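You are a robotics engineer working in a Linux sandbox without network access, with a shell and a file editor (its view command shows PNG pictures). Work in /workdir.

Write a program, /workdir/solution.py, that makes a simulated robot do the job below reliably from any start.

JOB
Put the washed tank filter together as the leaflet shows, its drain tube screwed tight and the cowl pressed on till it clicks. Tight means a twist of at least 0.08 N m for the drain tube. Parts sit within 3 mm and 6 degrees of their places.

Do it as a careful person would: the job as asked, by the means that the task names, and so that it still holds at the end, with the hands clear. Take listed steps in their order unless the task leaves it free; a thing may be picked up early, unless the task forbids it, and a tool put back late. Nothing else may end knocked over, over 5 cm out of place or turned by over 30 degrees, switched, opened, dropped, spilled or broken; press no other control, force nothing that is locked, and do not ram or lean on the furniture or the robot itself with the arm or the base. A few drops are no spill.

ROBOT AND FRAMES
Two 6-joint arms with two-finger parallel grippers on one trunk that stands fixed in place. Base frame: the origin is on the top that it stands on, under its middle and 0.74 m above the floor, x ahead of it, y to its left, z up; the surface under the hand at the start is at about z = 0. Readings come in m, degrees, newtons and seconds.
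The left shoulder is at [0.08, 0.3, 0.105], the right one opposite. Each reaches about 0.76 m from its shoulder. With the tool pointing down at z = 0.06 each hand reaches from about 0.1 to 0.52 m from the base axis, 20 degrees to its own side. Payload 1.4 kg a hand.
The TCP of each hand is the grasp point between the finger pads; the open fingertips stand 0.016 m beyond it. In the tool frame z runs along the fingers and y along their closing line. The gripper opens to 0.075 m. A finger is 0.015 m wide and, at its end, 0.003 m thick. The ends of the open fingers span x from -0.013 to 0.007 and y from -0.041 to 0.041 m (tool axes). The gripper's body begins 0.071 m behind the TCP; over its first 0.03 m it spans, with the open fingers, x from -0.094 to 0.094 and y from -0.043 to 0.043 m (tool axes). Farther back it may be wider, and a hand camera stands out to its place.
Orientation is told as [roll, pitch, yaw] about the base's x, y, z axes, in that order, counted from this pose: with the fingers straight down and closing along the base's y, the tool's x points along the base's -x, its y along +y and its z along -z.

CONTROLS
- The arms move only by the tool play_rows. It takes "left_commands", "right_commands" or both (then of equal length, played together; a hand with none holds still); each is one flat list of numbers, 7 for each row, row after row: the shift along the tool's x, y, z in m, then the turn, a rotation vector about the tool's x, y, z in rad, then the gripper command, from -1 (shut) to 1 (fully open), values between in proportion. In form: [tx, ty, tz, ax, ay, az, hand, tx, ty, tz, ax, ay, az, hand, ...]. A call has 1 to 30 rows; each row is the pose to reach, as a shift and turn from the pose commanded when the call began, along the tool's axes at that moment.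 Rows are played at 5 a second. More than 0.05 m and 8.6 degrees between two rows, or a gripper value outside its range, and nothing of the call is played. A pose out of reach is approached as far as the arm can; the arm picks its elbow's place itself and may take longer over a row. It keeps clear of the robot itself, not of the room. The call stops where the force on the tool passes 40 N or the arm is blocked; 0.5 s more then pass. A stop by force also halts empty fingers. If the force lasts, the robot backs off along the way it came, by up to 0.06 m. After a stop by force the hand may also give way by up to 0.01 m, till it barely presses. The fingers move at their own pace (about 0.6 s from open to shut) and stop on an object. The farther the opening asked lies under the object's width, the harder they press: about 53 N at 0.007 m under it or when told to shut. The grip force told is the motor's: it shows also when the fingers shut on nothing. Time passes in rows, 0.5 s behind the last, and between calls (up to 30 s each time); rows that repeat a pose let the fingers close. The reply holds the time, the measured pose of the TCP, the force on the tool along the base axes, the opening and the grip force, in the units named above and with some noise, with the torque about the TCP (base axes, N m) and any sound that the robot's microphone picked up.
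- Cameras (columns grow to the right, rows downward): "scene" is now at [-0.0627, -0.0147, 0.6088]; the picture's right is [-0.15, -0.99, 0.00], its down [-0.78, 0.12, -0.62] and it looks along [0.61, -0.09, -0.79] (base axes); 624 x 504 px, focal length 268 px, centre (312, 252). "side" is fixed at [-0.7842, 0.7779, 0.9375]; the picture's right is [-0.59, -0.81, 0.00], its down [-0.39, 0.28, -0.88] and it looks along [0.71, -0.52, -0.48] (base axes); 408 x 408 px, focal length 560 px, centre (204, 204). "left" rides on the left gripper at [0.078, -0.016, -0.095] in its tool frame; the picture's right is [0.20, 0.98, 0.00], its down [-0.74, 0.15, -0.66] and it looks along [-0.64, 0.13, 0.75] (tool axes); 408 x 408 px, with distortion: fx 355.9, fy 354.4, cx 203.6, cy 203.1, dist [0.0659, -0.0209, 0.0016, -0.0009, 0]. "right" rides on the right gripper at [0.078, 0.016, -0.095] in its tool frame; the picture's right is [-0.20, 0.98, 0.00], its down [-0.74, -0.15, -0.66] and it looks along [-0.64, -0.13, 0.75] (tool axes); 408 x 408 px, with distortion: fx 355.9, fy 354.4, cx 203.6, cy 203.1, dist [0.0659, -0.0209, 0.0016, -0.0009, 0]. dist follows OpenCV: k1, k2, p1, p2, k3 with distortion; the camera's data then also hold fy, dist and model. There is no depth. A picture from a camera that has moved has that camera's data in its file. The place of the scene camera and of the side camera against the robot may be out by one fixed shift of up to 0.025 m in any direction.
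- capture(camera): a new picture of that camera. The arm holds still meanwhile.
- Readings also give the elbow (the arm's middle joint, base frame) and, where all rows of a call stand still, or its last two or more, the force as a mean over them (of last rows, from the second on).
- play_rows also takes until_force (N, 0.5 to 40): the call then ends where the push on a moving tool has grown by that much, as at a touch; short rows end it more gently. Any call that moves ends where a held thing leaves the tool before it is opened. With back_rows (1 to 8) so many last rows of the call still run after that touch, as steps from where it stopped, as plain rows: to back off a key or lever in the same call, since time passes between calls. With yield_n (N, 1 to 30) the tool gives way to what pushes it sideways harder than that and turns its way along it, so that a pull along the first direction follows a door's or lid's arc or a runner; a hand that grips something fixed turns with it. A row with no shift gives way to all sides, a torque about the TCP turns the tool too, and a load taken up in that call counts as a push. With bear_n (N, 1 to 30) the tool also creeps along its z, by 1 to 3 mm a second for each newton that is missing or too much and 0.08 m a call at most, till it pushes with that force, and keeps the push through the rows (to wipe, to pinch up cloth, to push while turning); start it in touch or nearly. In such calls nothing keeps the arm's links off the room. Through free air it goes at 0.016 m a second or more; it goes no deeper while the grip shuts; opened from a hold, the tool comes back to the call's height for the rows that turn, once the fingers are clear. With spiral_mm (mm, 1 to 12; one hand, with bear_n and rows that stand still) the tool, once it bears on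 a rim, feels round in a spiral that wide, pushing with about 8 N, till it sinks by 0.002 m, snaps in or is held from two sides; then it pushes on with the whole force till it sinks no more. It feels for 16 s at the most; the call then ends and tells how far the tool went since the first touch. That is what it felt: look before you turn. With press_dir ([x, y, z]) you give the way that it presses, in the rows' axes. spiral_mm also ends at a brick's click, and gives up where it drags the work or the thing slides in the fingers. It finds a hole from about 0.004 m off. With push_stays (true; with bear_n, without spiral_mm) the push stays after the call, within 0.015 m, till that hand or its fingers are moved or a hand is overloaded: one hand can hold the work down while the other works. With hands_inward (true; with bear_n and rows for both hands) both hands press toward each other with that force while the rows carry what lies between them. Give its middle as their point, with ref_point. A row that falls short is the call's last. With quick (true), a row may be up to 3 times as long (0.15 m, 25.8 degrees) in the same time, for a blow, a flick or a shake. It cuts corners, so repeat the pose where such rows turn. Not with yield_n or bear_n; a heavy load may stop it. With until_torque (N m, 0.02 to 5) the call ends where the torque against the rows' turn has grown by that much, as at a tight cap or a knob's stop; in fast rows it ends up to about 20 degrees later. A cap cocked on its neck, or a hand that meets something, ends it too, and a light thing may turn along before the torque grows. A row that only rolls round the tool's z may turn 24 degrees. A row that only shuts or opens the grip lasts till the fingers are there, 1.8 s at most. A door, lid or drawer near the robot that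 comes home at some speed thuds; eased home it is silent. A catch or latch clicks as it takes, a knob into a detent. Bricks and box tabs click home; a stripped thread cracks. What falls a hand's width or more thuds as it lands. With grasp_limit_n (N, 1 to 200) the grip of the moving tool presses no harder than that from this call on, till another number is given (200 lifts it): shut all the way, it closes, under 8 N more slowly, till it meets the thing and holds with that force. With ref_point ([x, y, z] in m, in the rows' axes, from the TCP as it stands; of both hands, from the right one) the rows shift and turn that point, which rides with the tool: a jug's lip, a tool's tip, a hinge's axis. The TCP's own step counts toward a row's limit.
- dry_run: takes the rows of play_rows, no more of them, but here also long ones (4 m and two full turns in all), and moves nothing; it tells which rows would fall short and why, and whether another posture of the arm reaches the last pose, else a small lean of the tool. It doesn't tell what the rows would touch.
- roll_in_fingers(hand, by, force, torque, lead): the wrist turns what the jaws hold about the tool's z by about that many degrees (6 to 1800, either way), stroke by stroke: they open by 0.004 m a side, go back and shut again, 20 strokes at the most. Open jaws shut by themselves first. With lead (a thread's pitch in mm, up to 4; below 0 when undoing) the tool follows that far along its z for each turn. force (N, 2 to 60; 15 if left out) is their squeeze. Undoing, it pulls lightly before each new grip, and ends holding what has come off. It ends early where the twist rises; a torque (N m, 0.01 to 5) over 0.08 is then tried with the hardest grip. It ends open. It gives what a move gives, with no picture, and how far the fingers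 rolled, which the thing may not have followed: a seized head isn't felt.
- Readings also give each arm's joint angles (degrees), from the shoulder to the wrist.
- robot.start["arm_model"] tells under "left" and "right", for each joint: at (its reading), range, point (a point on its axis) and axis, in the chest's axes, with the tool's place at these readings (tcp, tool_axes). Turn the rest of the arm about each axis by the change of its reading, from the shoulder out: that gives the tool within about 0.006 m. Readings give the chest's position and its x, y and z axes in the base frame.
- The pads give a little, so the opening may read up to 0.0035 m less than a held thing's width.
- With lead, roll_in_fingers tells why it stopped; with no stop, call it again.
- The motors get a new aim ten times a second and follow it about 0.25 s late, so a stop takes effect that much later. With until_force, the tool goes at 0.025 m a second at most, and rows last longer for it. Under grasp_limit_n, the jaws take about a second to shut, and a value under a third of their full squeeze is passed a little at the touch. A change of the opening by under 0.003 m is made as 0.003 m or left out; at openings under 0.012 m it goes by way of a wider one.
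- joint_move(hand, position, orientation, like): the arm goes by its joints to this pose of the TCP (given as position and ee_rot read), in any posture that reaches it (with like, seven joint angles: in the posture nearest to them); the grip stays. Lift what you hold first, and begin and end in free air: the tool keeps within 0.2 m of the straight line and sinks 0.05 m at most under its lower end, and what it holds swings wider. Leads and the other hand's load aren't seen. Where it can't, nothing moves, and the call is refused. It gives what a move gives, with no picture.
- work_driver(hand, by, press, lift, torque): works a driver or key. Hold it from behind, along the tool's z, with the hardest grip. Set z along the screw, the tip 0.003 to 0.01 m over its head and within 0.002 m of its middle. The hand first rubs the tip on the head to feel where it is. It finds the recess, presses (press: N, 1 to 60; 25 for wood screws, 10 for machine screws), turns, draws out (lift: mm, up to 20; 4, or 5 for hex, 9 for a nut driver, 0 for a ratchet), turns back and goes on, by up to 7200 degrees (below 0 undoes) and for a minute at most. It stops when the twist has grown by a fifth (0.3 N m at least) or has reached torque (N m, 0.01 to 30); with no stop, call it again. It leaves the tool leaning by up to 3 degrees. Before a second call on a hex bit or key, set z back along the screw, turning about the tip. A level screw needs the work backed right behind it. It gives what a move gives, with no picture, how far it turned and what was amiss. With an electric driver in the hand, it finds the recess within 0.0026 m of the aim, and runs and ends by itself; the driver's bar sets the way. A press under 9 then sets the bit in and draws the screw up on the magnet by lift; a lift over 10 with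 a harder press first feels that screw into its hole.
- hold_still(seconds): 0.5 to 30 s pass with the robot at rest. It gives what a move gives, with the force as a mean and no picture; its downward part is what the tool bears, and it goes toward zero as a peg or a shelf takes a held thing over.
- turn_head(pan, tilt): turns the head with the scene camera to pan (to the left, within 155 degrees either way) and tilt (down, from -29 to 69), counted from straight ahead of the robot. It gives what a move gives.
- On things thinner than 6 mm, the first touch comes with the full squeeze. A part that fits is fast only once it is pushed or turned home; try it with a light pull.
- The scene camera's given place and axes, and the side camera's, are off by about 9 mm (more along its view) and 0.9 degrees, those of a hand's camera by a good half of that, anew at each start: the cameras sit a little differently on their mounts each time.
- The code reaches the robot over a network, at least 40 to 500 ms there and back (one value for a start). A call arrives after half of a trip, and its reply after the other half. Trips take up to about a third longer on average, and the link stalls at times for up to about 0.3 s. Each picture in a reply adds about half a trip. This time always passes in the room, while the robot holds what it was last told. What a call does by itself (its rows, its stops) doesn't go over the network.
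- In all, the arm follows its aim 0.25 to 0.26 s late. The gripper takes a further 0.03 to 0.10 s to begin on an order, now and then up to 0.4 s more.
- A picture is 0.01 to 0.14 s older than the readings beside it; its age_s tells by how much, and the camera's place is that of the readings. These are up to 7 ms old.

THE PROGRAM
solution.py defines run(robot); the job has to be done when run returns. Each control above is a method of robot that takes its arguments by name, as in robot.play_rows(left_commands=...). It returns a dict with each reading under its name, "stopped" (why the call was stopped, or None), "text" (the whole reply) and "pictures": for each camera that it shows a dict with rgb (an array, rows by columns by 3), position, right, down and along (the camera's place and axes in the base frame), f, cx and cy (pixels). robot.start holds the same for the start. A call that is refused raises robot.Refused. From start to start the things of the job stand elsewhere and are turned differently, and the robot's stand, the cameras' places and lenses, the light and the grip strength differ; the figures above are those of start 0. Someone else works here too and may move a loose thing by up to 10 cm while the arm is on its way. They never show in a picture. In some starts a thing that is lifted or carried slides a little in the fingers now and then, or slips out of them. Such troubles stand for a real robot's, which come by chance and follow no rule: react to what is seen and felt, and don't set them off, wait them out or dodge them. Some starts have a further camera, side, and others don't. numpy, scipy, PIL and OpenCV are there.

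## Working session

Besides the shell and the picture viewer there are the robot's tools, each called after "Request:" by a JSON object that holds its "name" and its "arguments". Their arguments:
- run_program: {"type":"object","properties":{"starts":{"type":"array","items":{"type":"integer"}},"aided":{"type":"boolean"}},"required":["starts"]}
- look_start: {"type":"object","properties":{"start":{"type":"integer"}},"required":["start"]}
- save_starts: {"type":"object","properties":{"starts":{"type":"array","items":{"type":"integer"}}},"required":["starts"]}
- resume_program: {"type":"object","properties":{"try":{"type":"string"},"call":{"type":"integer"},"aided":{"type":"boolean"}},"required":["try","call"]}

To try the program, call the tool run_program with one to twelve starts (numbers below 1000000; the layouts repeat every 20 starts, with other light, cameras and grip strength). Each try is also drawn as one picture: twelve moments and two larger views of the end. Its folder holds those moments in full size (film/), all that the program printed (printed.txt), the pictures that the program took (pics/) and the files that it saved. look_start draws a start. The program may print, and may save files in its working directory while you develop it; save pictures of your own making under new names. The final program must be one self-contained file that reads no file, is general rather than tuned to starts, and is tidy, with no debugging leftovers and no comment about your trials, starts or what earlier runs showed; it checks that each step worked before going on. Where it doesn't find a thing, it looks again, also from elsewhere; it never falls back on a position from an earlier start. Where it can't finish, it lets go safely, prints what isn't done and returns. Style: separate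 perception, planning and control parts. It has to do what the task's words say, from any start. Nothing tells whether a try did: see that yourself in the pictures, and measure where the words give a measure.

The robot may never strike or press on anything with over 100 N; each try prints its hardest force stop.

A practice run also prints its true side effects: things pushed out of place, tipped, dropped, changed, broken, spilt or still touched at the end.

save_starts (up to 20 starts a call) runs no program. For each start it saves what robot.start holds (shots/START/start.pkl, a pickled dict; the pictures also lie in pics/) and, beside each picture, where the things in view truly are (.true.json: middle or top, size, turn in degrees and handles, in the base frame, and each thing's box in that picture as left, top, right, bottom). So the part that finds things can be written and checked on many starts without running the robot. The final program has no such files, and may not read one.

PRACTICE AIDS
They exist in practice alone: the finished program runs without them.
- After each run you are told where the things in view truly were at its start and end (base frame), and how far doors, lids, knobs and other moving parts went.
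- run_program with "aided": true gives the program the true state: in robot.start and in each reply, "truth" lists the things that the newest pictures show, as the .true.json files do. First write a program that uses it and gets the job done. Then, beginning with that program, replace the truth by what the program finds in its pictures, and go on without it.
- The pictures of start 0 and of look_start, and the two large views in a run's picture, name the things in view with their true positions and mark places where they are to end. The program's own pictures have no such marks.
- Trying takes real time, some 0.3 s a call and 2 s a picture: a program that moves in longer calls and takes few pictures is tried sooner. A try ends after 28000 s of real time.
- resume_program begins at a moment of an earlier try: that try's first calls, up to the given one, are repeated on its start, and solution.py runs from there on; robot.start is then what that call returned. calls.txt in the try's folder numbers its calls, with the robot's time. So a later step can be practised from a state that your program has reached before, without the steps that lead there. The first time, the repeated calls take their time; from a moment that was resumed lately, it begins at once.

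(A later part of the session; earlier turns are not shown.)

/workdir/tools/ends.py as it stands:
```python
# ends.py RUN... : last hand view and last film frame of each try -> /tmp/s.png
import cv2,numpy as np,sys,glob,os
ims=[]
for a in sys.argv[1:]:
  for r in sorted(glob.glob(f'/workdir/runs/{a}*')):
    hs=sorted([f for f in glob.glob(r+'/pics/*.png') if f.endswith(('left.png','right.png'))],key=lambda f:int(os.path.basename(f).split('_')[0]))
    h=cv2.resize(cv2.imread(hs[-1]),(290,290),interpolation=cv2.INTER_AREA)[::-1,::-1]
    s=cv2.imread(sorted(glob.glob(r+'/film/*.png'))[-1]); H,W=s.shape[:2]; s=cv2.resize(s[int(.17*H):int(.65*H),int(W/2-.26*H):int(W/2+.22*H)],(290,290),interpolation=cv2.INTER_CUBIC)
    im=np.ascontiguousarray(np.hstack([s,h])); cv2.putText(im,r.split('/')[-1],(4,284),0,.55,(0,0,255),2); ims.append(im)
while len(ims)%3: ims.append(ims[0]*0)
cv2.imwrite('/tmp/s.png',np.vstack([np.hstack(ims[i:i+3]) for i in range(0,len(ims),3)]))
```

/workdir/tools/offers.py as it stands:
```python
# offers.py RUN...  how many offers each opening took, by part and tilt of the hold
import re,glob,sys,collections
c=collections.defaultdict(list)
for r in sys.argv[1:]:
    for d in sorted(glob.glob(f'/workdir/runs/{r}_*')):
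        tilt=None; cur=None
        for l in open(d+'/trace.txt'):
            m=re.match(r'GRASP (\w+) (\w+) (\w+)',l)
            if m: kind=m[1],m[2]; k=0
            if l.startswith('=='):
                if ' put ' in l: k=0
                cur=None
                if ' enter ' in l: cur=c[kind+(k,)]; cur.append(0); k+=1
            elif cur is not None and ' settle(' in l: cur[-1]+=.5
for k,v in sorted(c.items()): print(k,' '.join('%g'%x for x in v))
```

Request:
{"name": "run_program", "arguments": {"starts": [199,193,181,192,196,198,207,213,219,201,204,210]}}

```text
start 199: the program ran to its end; ended at 729 s after 401 calls; force stops 0; side effects: none; picture: runs/045_start199/film.png
truly, at the start (base frame, m): 
truly, at the end (base frame, m): 
#191 Setback: the tube is not where it was
#221 Setback: the tube is not where it was
#366 == #366 nip -> 0.28
#401 The tank filter is together.
#401 == end #401 looks 135  895s
basket [-0.3, -0.3, 51.4] cowl [1.5, -0.6, 139.9] mesh [0.1, 1.7, 22.2] tube [-0.1, -0.1, 13.7]

start 193: the program ran to its end; ended at 613 s after 340 calls; force stops 0; side effects: none; picture: runs/045_start193/film.png
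truly, at the start (base frame, m): 
truly, at the end (base frame, m): 
#302 == #302 nip -> 0.21
#340 The tank filter is together.
#340 == end #340 looks 110  789s
basket [0.5, -1.6, 51.9] cowl [2.4, -0.2, 140.4] mesh [-1.4, 0.3, 23.3] tube [-0.0, -0.0, 14.2]

start 181: the program ran to its end; ended at 687 s after 329 calls; force stops 0; side effects: none; picture: runs/045_start181/film.png
truly, at the start (base frame, m): 
truly, at the end (base frame, m): 
#73 Setback: the mesh is not where it was
#291 == #291 nip -> 0.31
#329 The tank filter is together.
#329 == end #329 looks 105  874s
basket [-0.2, -1.5, 51.6] cowl [1.5, 1.5, 140.4] mesh [-1.5, 0.2, 21.2] tube [0.2, 0.6, 15.7]

start 192: the program ran to its end; ended at 713 s after 327 calls; force stops 0; side effects: none; picture: runs/045_start192/film.png
truly, at the start (base frame, m): 
truly, at the end (base frame, m): 
#280 == #280 nip -> 0.039999999999999994
#293 == #293 nip -> 0.26
#327 The tank filter is together.
#327 == end #327 looks 110  863s
basket [0.1, 0.3, 51.9] cowl [2.0, -0.2, 140.2] mesh [-1.8, -0.5, 23.0] tube [-0.0, 0.1, 14.6]

start 196: the program ran to its end; ended at 670 s after 331 calls; force stops 0; side effects: none; picture: runs/045_start196/film.png
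truly, at the start (base frame, m): 
truly, at the end (base frame, m): 
#283 == #283 nip -> 0.29
#331 The tank filter is together.
#331 == end #331 looks 109  825s
basket [-0.4, -1.2, 52.5] cowl [1.2, -0.1, 140.7] tube [-0.9, 0.6, 14.6] mesh [0.4, -0.2, 24.4]

start 198: the program ran to its end; ended at 575 s after 341 calls; force stops 0; side effects: none; picture: runs/045_start198/film.png
truly, at the start (base frame, m): 
truly, at the end (base frame, m): 
#20 Setback: the seal can't be put in as it is held
#23 Setback: the seal can't be put in as it is held
#296 == #296 nip -> 0.33999999999999997
#341 The tank filter is together.
#341 == end #341 looks 114  785s
basket [0.2, -0.6, 51.7] cowl [1.9, -0.4, 140.2] mesh [0.8, 0.4, 22.8] tube [-1.2, 0.8, 14.2]

start 207: the program ran to its end; ended at 546 s after 354 calls; force stops 0; side effects: none; picture: runs/045_start207/film.png
truly, at the start (base frame, m): 
truly, at the end (base frame, m): 
#317 == #317 nip -> 0.28
#354 The tank filter is together.
#354 == end #354 looks 117  752s
basket [0.6, -0.8, 51.6] cowl [1.2, -1.3, 140.0] mesh [0.2, -0.0, 24.2] tube [-0.7, 0.8, 14.5]

start 213: the program ran to its end; ended at 641 s after 414 calls; force stops 0; side effects: none; picture: runs/045_start213/film.png
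truly, at the start (base frame, m): 
truly, at the end (base frame, m): 
#254 Setback: the tube doesn't go into its opening
#379 == #379 nip -> 0.17
#414 The tank filter is together.
#414 == end #414 looks 148  858s
basket [0.3, -0.8, 52.1] cowl [1.3, -0.0, 140.7] mesh [0.7, 0.6, 23.2] tube [-0.1, -0.1, 14.4]

start 219: the program ran to its end; ended at 614 s after 365 calls; force stops 0; side effects: none; picture: runs/045_start219/film.png
truly, at the start (base frame, m): 
truly, at the end (base frame, m): 
#21 Setback: the part slipped out of the fingers
#331 == #331 nip -> 0.33999999999999997
#365 The tank filter is together.
#365 == end #365 looks 120  829s
basket [-0.8, 1.2, 51.5] cowl [1.8, -0.3, 139.9] mesh [-0.1, 1.2, 21.9] tube [-0.9, 0.7, 14.1]

start 201: the program ran to its end; ended at 639 s after 396 calls; force stops 0; side effects: none; picture: runs/045_start201/film.png
truly, at the start (base frame, m): 
truly, at the end (base frame, m): 
#20 Setback: the part slipped out of the fingers
#223 Setback: something holds the right hand back
#347 == #347 nip -> 0.29000000000000004
#396 The tank filter is together.
#396 == end #396 looks 117  844s
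basket [0.8, -1.1, 51.8] cowl [2.5, 2.6, 140.2] mesh [-0.8, -1.5, 22.6] tube [-0.3, -0.3, 14.3]

start 204: the program ran to its end; ended at 522 s after 334 calls; force stops 0; side effects: none; picture: runs/045_start204/film.png
truly, at the start (base frame, m): 
truly, at the end (base frame, m): 
#273 == #273 nip -> 0.13
#285 == #285 nip -> 0.06999999999999999
#297 == #297 nip -> 0.24000000000000002
#334 The tank filter is together.
#334 == end #334 looks 103  732s
basket [-0.1, 0.7, 51.7] cowl [0.8, -0.3, 140.5] mesh [1.0, 0.2, 22.1] tube [-1.4, 0.4, 16.3]

start 210: the program ran to its end; ended at 671 s after 405 calls; force stops 0; side effects: none; picture: runs/045_start210/film.png
truly, at the start (base frame, m): 
truly, at the end (base frame, m): 
#144 Setback: the part slipped out of the fingers
#368 == #368 nip -> 0.19
#405 The tank filter is together.
#405 == end #405 looks 134  906s
cowl [-0.2, -2.7, 140.6] mesh [-1.6, -3.5, 23.5] tube [-1.4, -2.1, 16.6] basket [-0.8, -1.4, 52.1]
```

```bash
cd /workdir && python tools/ends.py 045 && python tools/offers.py 045 | tail -40
```

```text
('basket', 'lying', 0) 1
('basket', 'upright', 0) 1 1 1 1 1 1 1 1 1 1 1
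('cowl', 'upright', 0) 1 1 1 2 1 1 2 1 1 1 1 1
('mesh', 'upright', 0) 1 1 1 1 2 1 1 1 1 1 1 1
('seal', 'upright', 0) 1 1 1 1 1 1 1 1 1 1 1 1
('tube', 'lying', 0) 1 1 1 1 1 1 1 1 1 1 1 1 1
('tube', 'lying', 1) 1 1 1 1 1 1 2.5 1 1 6 1 1
('tube', 'upright', 0) 1 1
('tube', 'upright', 1) 1 1
```

```bash
cd /workdir && cat tools/ends.py && cat tools/offer_log.py && ls runs | tail -15 && wc -l src/*.py
```

```text
# ends.py RUN... : last hand view and last film frame of each try -> /tmp/s.png
import cv2,numpy as np,sys,glob,os
ims=[]
for a in sys.argv[1:]:
  for r in sorted(glob.glob(f'/workdir/runs/{a}*')):
    hs=sorted([f for f in glob.glob(r+'/pics/*.png') if f.endswith(('left.png','right.png'))],key=lambda f:int(os.path.basename(f).split('_')[0]))
    h=cv2.resize(cv2.imread(hs[-1]),(290,290),interpolation=cv2.INTER_AREA)[::-1,::-1]
    s=cv2.imread(sorted(glob.glob(r+'/film/*.png'))[-1]); H,W=s.shape[:2]; s=cv2.resize(s[int(.17*H):int(.65*H),int(W/2-.26*H):int(W/2+.22*H)],(290,290),interpolation=cv2.INTER_CUBIC)
    im=np.ascontiguousarray(np.hstack([s,h])); cv2.putText(im,r.split('/')[-1],(4,284),0,.55,(0,0,255),2); ims.append(im)
while len(ims)%3: ims.append(ims[0]*0)
cv2.imwrite('/tmp/s.png',np.vstack([np.hstack(ims[i:i+3]) for i in range(0,len(ims),3)]))
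# offer_log.py RUN_start from to : foot before/after each downward feel
import re,sys,glob
d=glob.glob(f'/workdir/runs/{sys.argv[1]}*')[0]; a,b=map(int,sys.argv[2:4]); n=0; last={}; prev=''; pend=None
for l in open(d+'/trace.txt'):
    m=re.search(r'#(\d+)',l); n=int(m[1]) if m else n
    if not a<=n<=b: continue
    l=re.sub(r'\s+',' ',l).replace('[ ','[').replace(' ]',']')
    m=re.match(r' (tube|basket) on sump (\[.*?\]) axis (\[.*?\])',l)
    if m: last[m[1]]=m[2]+m[3]
    m=re.match(r' #\d+ \w+ (move|settle|press)\(\d+\) at \S+ \S+ \S+ miss \[(\S+ \S+ \S+).*? F (\[.*?\])',l)
    if m or l.startswith('==') or l.startswith('Set'):
        if pend: print('      after',last.get('tube'),'basket',last.get('basket')); pend=None
        if not m: print(l); continue
        if m[1]=='press' or m[1]=='move' and prev=='settle': print(f'#{n}',m[1],'before',last.get('tube'),'miss',m[2],'F',m[3]); pend=1
        prev=m[1]
041_start199
043_start199
044_start199
045_start181
045_start192
045_start193
045_start196
045_start198
045_start199
045_start201
045_start204
045_start207
045_start210
045_start213
045_start219
   208 src/1_geometry.py
   237 src/2_models.py
   769 src/3_perception.py
   384 src/4_planning.py
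   316 src/5_control.py
   337 src/6_job.py
  2251 total
```

View /tmp/s.png

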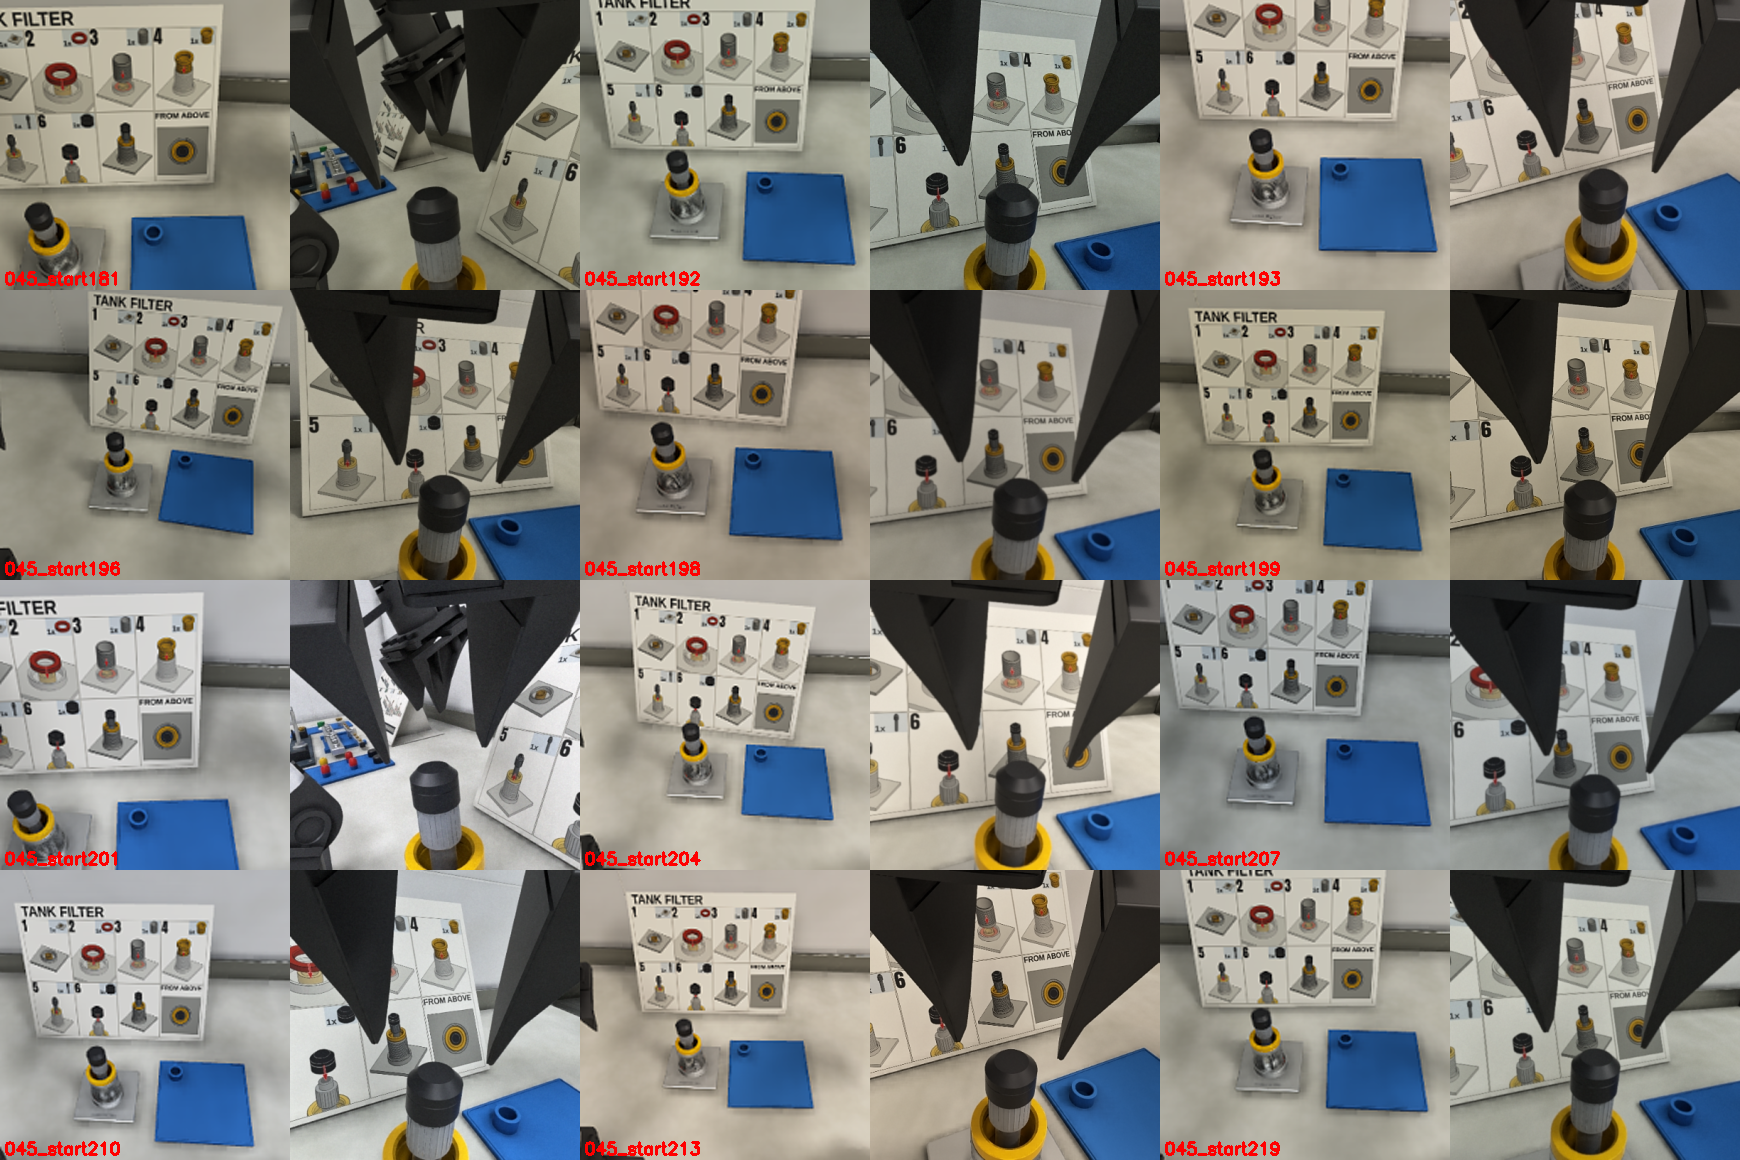

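```bash
cd /workdir && python tools/offer_log.py 045_start213 150 330 | cut -c1-220
```

```text
== #151 put tube (362s) 
== #159 enter tube (375s) 
#168 move before [-1.84 -5.16 56.54][0.05 0.31] miss -0.08 0.94 -0.38 F [1.1, 0.9, -0.5]
      after [-3.08 -2.75 47.56][-0.33 0.05] basket [-4.01 -3.28 54.04][1.7 0.49]
== #170 enter tube (391s) 
#184 move before [0.33 -2.04 29.53][0.15 0.16] miss -0.53 0.3 6.19 F [-0.8, -0.5, 1.8]
      after [-1.54 -0.24 27.5][-0.08 -0.18] basket [-1.83 -2.42 52.64][0.75 0.07]
#196 move before [-0.63 -0.62 30.88][-0.12 -0.12] miss -0.9 0.26 7.26 F [-0.9, -1.7, 0.5]
      after [0.02 1.04 28.56][-0.49 -0.94] basket [-1.94 -0.09 53.6][1.41 -0.06]
#207 move before [-0.76 -1.96 30.87][0.02 -0.05] miss 0.5 0.65 6.85 F [-1.0, -0.5, 1.8]
      after [-1.39 -0.18 27.84][-0.38 -0.4] basket [-2.09 -1.7 53.36][0.79 -0.37]
#224 move before [-0.26 -1.96 29.17][0.16 0.26] miss -0.21 0.46 7.85 F [0.4, 1.5, -1.9]
      after [1.66 1.08 28.55][-0.73 -1.09] basket [-0.45 -0.51 54.54][3.48 1.48]
#238 move before [-1.8 -1.05 30.17][0.03 0.13] miss -0.21 0.81 7.88 F [-1.3, -3.7, -0.3]
      after [-0.22 2.58 28.97][-0.72 -1.24] basket [-2.19 1.22 54.75][2.76 0.59]
#252 move before [-0.39 1.13 30.92][-0.02 0.07] miss 0.65 0.81 7.81 F [-2.2, -1.4, 1.6]
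      after [3.93 3.33 28.75][-1.37 -1.01] basket [1.36 2.14 56.63][5.82 4.47]
Setback: the tube doesn't go into its opening 
== #254 recover (537s) 
== #263 fit tube (559s) 
== #263 put tube (559s) 
== #272 enter tube (574s) 
#287 move before [0.67 0.16 58.06][-0.1 0.14] miss -1.93 0.94 -3.64 F [1.4, 1.6, 1.3]
      after [-1.79 -0.14 42.93][0.2 0.44] basket [-1.18 0.84 52.82][0.7 -0.28]
== #289 enter tube (593s) 
#296 move before [-0.5 -1.01 29.5][-0.02 -0.05] miss 0.6 1.2 4.03 F [0.1, -0.6, -1.9]
      after [-0.19 0.65 24.58][-0.1 -0.2] basket [-0.44 -0.59 52.46][0.79 -0.12]
#301 press before [-0.19 0.65 24.58][-0.1 -0.2] miss -0.24 0.46 0.31 F [-1.1, -1.4, -1.6]
      after [-1.16 0.97 20.81][0.54 -0.24] basket [-0.44 -0.51 52.42][0.79 -0.14]
== #307 screw_tube (622s) 
```

```bash
cd /workdir && cat src/6_job.py
```

```text
# ======================================================================================
# The job
# ======================================================================================

class Job:
    """Fits the parts in the leaflet's order; after a setback it finds out how things stand and goes on."""

    TIGHT_TWIST, STOP_TWIST = 0.14, 0.15
    THREAD_ANGLE, SCREWED_HEIGHT = 1080 * DEG, 17.5 * MM
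    LONGEST_SLIDE = 22 * MM
    MOST_SETBACKS = 14

    def __init__(self, robot):
        self.troubles = (StepFailed, robot.Refused)
        self.world = World(robot.start)
        self.arms = {hand: Arm(robot, self.world, hand) for hand in HANDS}
        self.scout = Scout(robot, self.world, self.arms)
        self.to_do, self.tried_grasps = list(PUSHES), []
        self.setbacks_in_hand = 0

    def run(self):
        for setbacks in range(self.MOST_SETBACKS):
            try:
                self.recover() if setbacks else self.scout.take_stock()
                for name in ("board", "sump", *self.to_do):
                    if not self.world.knows(name):
                        self.scout.locate(name)
                while self.to_do:
                    self.fit(self.to_do[0])
                    self.to_do.pop(0)
                break
            except self.troubles as trouble:
                print(f"Setback: {trouble}")
            except ThingLost as trouble:
                print(f"Giving up: {trouble}")
                break
        self.leave()
        print(f"Not done: the {', the '.join(self.to_do)}." if self.to_do else "The tank filter is together.")

    def fit(self, name):
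        self.tried_grasps = [grasp for grasp in self.tried_grasps if grasp[0] == name]
        for _ in range(4):
            if not self.is_seated(name):
                self.bring(name)
        if not self.is_seated(name):
            raise StepFailed(f"the {name} doesn't get to its place")
        if name == "seal":
            self.tamp_seal()
        elif name == "tube":
            self.screw_tube()

    def misfit(self, name):
        """A part's frame in that of its seat."""
        return inverse(seat_of(self.world, name).frame) @ self.world.frame(name)

    def is_down(self, name, height=4 * MM):
        miss = self.misfit(name)
        in_place = np.hypot(*miss[:2, 3]) < (4 if name == "seal" else 7) * MM and miss[2, 3] < height and lean_of(miss) < 6 * DEG
        return in_place and (name != "cowl" or any(arm.heard_click for arm in self.arms.values()))

    def is_seated(self, name):
        return self.world.carriers[name] == "sump" and self.is_down(name)

    # ---- moving a part ----

    def bring(self, name):
        """Takes a part to its seat, or to a rest where it can be grasped better, or back if it hangs by its end."""
        world = self.world
        if not world.holder(name):
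            self.scout.look("scene")
            failed = [grasp[1:] for grasp in self.tried_grasps]
            if name in ALIKE_AT_BOTH_ENDS and other_end_is_better(world, name, failed):
                world.swap_ends(name)
            grasp, seat = plan_next_move(world, name, failed)
            origin = self.pick(name, grasp)
            slid = abs(inverse(world.local(name))[2, 3] - grasp.tool[2, 3]) > self.LONGEST_SLIDE
            self.put(name, origin if slid else None if seat.mouths else seat)
        elif self.setbacks_in_hand < 2:
            self.put(name)
        else:
            self.put_aside()
            self.scout.locate(name)

    def pick(self, name, grasp):
        """Grasps and lifts a part. Gives the rest that it came from."""
        world, scout = self.world, self.scout
        planned = world.frame(name)
        arm = scout.use(grasp.hand)

        def hold():
            return unspun(world.frame(name), planned) @ grasp.tool

        self.tried_grasps.append((name, grasp.hand, hold()))
        arm.open(opening_for(grasp.width))
        arm.travel(backed(hold(), APPROACH))
        scout.watch(arm.hand, [name], least=Eyes.GOOD)
        arm.move(backed(hold(), 14 * MM))
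        scout.watch(arm.hand, [name])
        arm.move(hold(), step=4 * MM)
        arm.settle(hold(), across=0.8 * MM)
        scout.watch(arm.hand, [name])
        arm.grasp(grasp.width, grasp.force)
        world.hand_over(name, arm.hand)
        pinched = apply(world.local(name), UP * apply(grasp.tool, [0, 0, FINGERTIP])[2])
        centring = inverse(grasp.tool)[1, 3] - pinched[1]
        world.displace(name, centring * arm.tool[:3, 1])
        world.loosen(name, 1 + abs(centring) / (3 * MM), 1 + abs(centring) / (2 * MM))
        self.setbacks_in_hand = 0
        for each in self.arms.values():
            each.heard_click = False
        scout.look(arm.hand)
        origin = Seat(world.frame(name), [])
        self.lift(name)
        self.check_hold(name)
        return origin

    def lift(self, name):
        """Raises a held part straight up, till it is out of the stack if it is in it."""
        arm, foot = self.arms[self.world.holder(name)], self.world.frame(name)[:3, 3]
        below = seat_of(self.world, name).mouths[0][:3, 3] - foot
        arm.move_within_reach(raised(arm.tool, max(LIFT, below[2] + HOVER if np.hypot(*below[:2]) < 20 * MM else 0)))

    def check_hold(self, name, *others):
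        """Looks how a held part lies in the fingers now, and at other groups of things. Gives their qualities."""
        self.world.jolt(name, 1, 2)
        return self.scout.watch(self.world.holder(name), [name], *others)

    def put(self, name, rest=None):
        """Lowers a held part onto its seat, or onto a rest, and leaves it there."""
        world, scout = self.world, self.scout
        arm = scout.use(world.holder(name))
        opening = opening_for(arm.gap)

        def seat():
            return rest or seat_of(world, name)

        def tool_for(frame):
            return frame @ SPINS[costs.argmin()] @ inverse(world.local(name))

        costs = placing_costs(world, arm.hand, name, world.local(name), opening, seat())
        if not np.isfinite(costs.min()):
            raise StepFailed(f"the {name} can't be put in as it is held")
        arm.travel(tool_for(raised([*seat().mouths, seat().frame][0], HOVER)))
        scout.watch("scene", world.stack())
        in_view = self.check_hold(name, world.stack())
        if not rest and in_view.keys().isdisjoint(world.stack()):
            scout.attend(arm.hand, world.middle(world.topmost() or "sump"), tool_for(seat().frame))
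        for index in range(len(seat().mouths))[-2:]:
            self.enter(name, index, tool_for)
        arm.move(tool_for(seat().frame), step=5 * MM, free=False)
        for force in (2,) if rest else PUSHES[name]:
            arm.press(tool_for(seat().frame), force)
            world.displace(name, UP * max(0, seat().frame[2, 3] - world.frame(name)[2, 3] - 2 * MM))
            world.jolt(name, 1, 2)
            scout.look(arm.hand)
            if self.is_down(name, 2 * MM):
                break
        if not rest and not self.is_down(name):
            raise StepFailed(f"the {name} doesn't go home")
        world.hand_over(name, None if rest else "sump")
        arm.open(opening)
        world.loosen(name, [1, 1, 2], [1.5, 1.5, 0])
        arm.move_within_reach(backed(arm.tool, APPROACH))
        scout.watch(arm.hand, [name])

    def enter(self, name, index, tool_for):
        """Lines a held part's foot up with one of the openings over its seat, and feels it in."""
        world = self.world
        arm = self.arms[world.holder(name)]

        def mouth():
            return seat_of(world, name).mouths[index]

        depth = min(9 * MM, mouth()[2, 3] - seat_of(world, name).frame[2, 3])
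        for offer in plan_offers(world, name):
            arm.move(tool_for(shifted(mouth(), offer + 5 * MM * UP)), step=5 * MM)
            for _ in range(2):
                self.scout.watch(arm.hand, [name], world.stack())
                arm.settle(tool_for(shifted(mouth(), offer + 2.5 * MM * UP)), world.local(name)[:3, 3])
            arm.move(tool_for(shifted(mouth(), offer - depth * UP)), step=3 * MM, free=False)
            self.check_hold(name)
            if world.frame(name)[2, 3] - mouth()[2, 3] < min(5.5 * MM, depth / 2 + 3 * MM) - depth:
                return
        raise StepFailed(f"the {name} doesn't go into its opening")

    # ---- making a part fast ----

    def tamp_seal(self):
        """Presses the seal down its groove with both fingertips, crosswise, till it lies low both ways.

        A seal that is caught on the rim gives way all at once, so the full push is kept until it is nearly down.
        """
        world, scout, tool, low = self.world, self.scout, None, 0

        def over(height):
            return level(world, "sump", height) @ tool

        for light_push in (6, 6, 10, 10, 14, 14):
            hand, tool = plan_tamping(world, tool)
            arm = scout.use(hand)
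            arm.open(SEAL_TOP.width * MM)
            arm.travel(over(40))
            scout.watch(hand, world.stack())
            arm.move(over(20))
            scout.watch(hand, world.stack())
            arm.settle(over(19))
            world.forget("seal")
            arm.move(over(4), step=4 * MM, free=False)
            for force in (light_push, 18, SEAL_TOP.force):
                arm.press(over(0), force)
                height = arm.fingertips[2] - world.frame("sump")[2, 3]
                if height > (30 if force == light_push else 27) * MM:
                    break
            arm.move(over(40))
            if height < 16 * MM:
                raise StepFailed("the seal is not in its groove")
            low = low + 1 if height < 25 * MM else 0
            if low == 2:
                return
        raise StepFailed("the seal doesn't go down")

    def screw_tube(self):
        """Turns the tube by its knurl, stroke by stroke, till it is down and bears the twist."""
        world, scout = self.world, self.scout
        hand, tool, angle = plan_strokes(world)
        arm, force, turned = scout.use(hand), KNURL.force, 0.0

        def ready():
            return level(world, "sump", 0) @ tool

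        def is_low():
            return world.local("tube")[2, 3] < self.SCREWED_HEIGHT

        arm.open(FULL_GAP)
        arm.travel(backed(ready(), APPROACH))
        scout.watch(hand, world.stack())
        arm.move(backed(ready(), 14 * MM))
        scout.watch(hand, world.stack())
        arm.move(ready())
        for _ in range(int(2.5 * self.THREAD_ANGLE / angle)):
            push = 2 if is_low() or turned < self.THREAD_ANGLE * 0.7 else 6
            stopped = not self.stroke(arm, tool, angle / 2, -angle / 2, force, push, until_torque=self.STOP_TWIST)[0]
            turned += 0 if stopped else angle
            if is_low() and (stopped or turned > 1.2 * self.THREAD_ANGLE):
                if self.nip(arm, tool, force) > self.TIGHT_TWIST:
                    arm.move_within_reach(backed(arm.tool, APPROACH))
                    return
                force = min(force + 3, 2 * KNURL.force)
            elif stopped:
                self.stroke(arm, tool, -angle / 2, angle / 2, force, 2)
        raise StepFailed("the tube doesn't get tight")

    def stroke(self, arm, tool, start, end, force, push, **options):
        """Turns the tube from one angle to another and lets go under load. Gives whether it got there, and the twist."""
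        axis = level(self.world, "sump", 0)
        arm.swing(axis, tool, start)
        arm.settle(axis @ spun(start) @ tool, across=0.8 * MM)
        arm.grasp(KNURL.width * MM, force)
        arrived, twist = arm.swing(axis, tool, end, push, **options), arm.twist
        arm.open(opening_for(KNURL.width * MM))
        self.world.loosen("tube", [0.3, 0.3, 1.5], [0.5, 0.5, 0])
        self.scout.watch(arm.hand, self.world.stack())
        return arrived, twist

    def nip(self, arm, tool, force):
        """A short turn in which the fingers slip on a tight tube. Gives its twist beyond that of the same turn in the air."""
        for angle in (15 * DEG, -15 * DEG):
            arm.swing(level(self.world, "sump", 0), tool, angle)
        idle = arm.twist
        return self.stroke(arm, tool, 15 * DEG, -15 * DEG, force, 2)[1] - idle

    # ---- setbacks and the end ----

    def withdraw(self):
        """Gets the hands clear of what they are in or on. A part that has slipped out counts as lost."""
        for hand, arm in self.arms.items():
            for name in self.world.carried(hand) if arm.pinch is None else ():
                self.world.forget(name)
            if self.scout.is_parked(hand):
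                continue
            if self.world.carried(hand):
                self.lift(*self.world.carried(hand))
            else:
                arm.open(opening_for(arm.gap) if arm.grip < -0.99 and arm.gap > 3 * MM else arm.gap)
                with contextlib.suppress(StepFailed):
                    arm.move_within_reach(backed(arm.tool, APPROACH))

    def recover(self):
        """Finds out how things stand; what has been knocked off the stack is to be done again."""
        world, scout = self.world, self.scout
        self.setbacks_in_hand += 1
        self.withdraw()
        qualities = scout.overview()
        for arm in self.arms.values():
            if arm.gap < 3 * MM:
                arm.open(FULL_GAP)
        for name in ("board", "sump"):
            if not world.knows(name) or qualities.get(name, 1) <= Eyes.GOOD:
                scout.locate(name)
        fitted = [name for name in PUSHES if name not in self.to_do and world.knows(name)]
        qualities = scout.view(world.middle(fitted[-1]), 0.25) if fitted else {}
        for name in fitted:
            if qualities.get(name, 1) < Eyes.GONE:
                scout.locate(name)
                if not self.is_seated(name):
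                    self.to_do = list(PUSHES)[list(PUSHES).index(name):]
                    break
        if not world.holder(self.to_do[0]):
            astray = [name for name in self.to_do[1:] if scout.close_qualities.get(name, 1) < Eyes.NO_TRACE]
            for name in (*astray, self.to_do[0]):
                scout.locate(name)

    def put_aside(self):
        """Sets what is held down by feel, for the way it lies in the fingers may not be known well."""
        for hand, arm in self.arms.items():
            for name in self.world.carried(hand):
                tool = plan_rest(self.world, name, opening_for(arm.gap))
                self.scout.use(hand).travel(raised(tool, HOVER))
                arm.move(raised(tool, -2 * MM), step=4 * MM, free=False)
                arm.open(opening_for(arm.gap))
                self.world.forget(name)
                arm.move_within_reach(backed(arm.tool, APPROACH))

    def leave(self):
        """Puts down what is still held and takes the hands away, each as far as it can be done."""
        steps = [self.withdraw, self.put_aside] if self.to_do else []
        for step in (*steps, lambda: self.scout.park(*HANDS)):
            try:
                step()
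            except self.troubles as trouble:
                print(f"Setback: {trouble}")


def run(robot):
    Job(robot).run()
```

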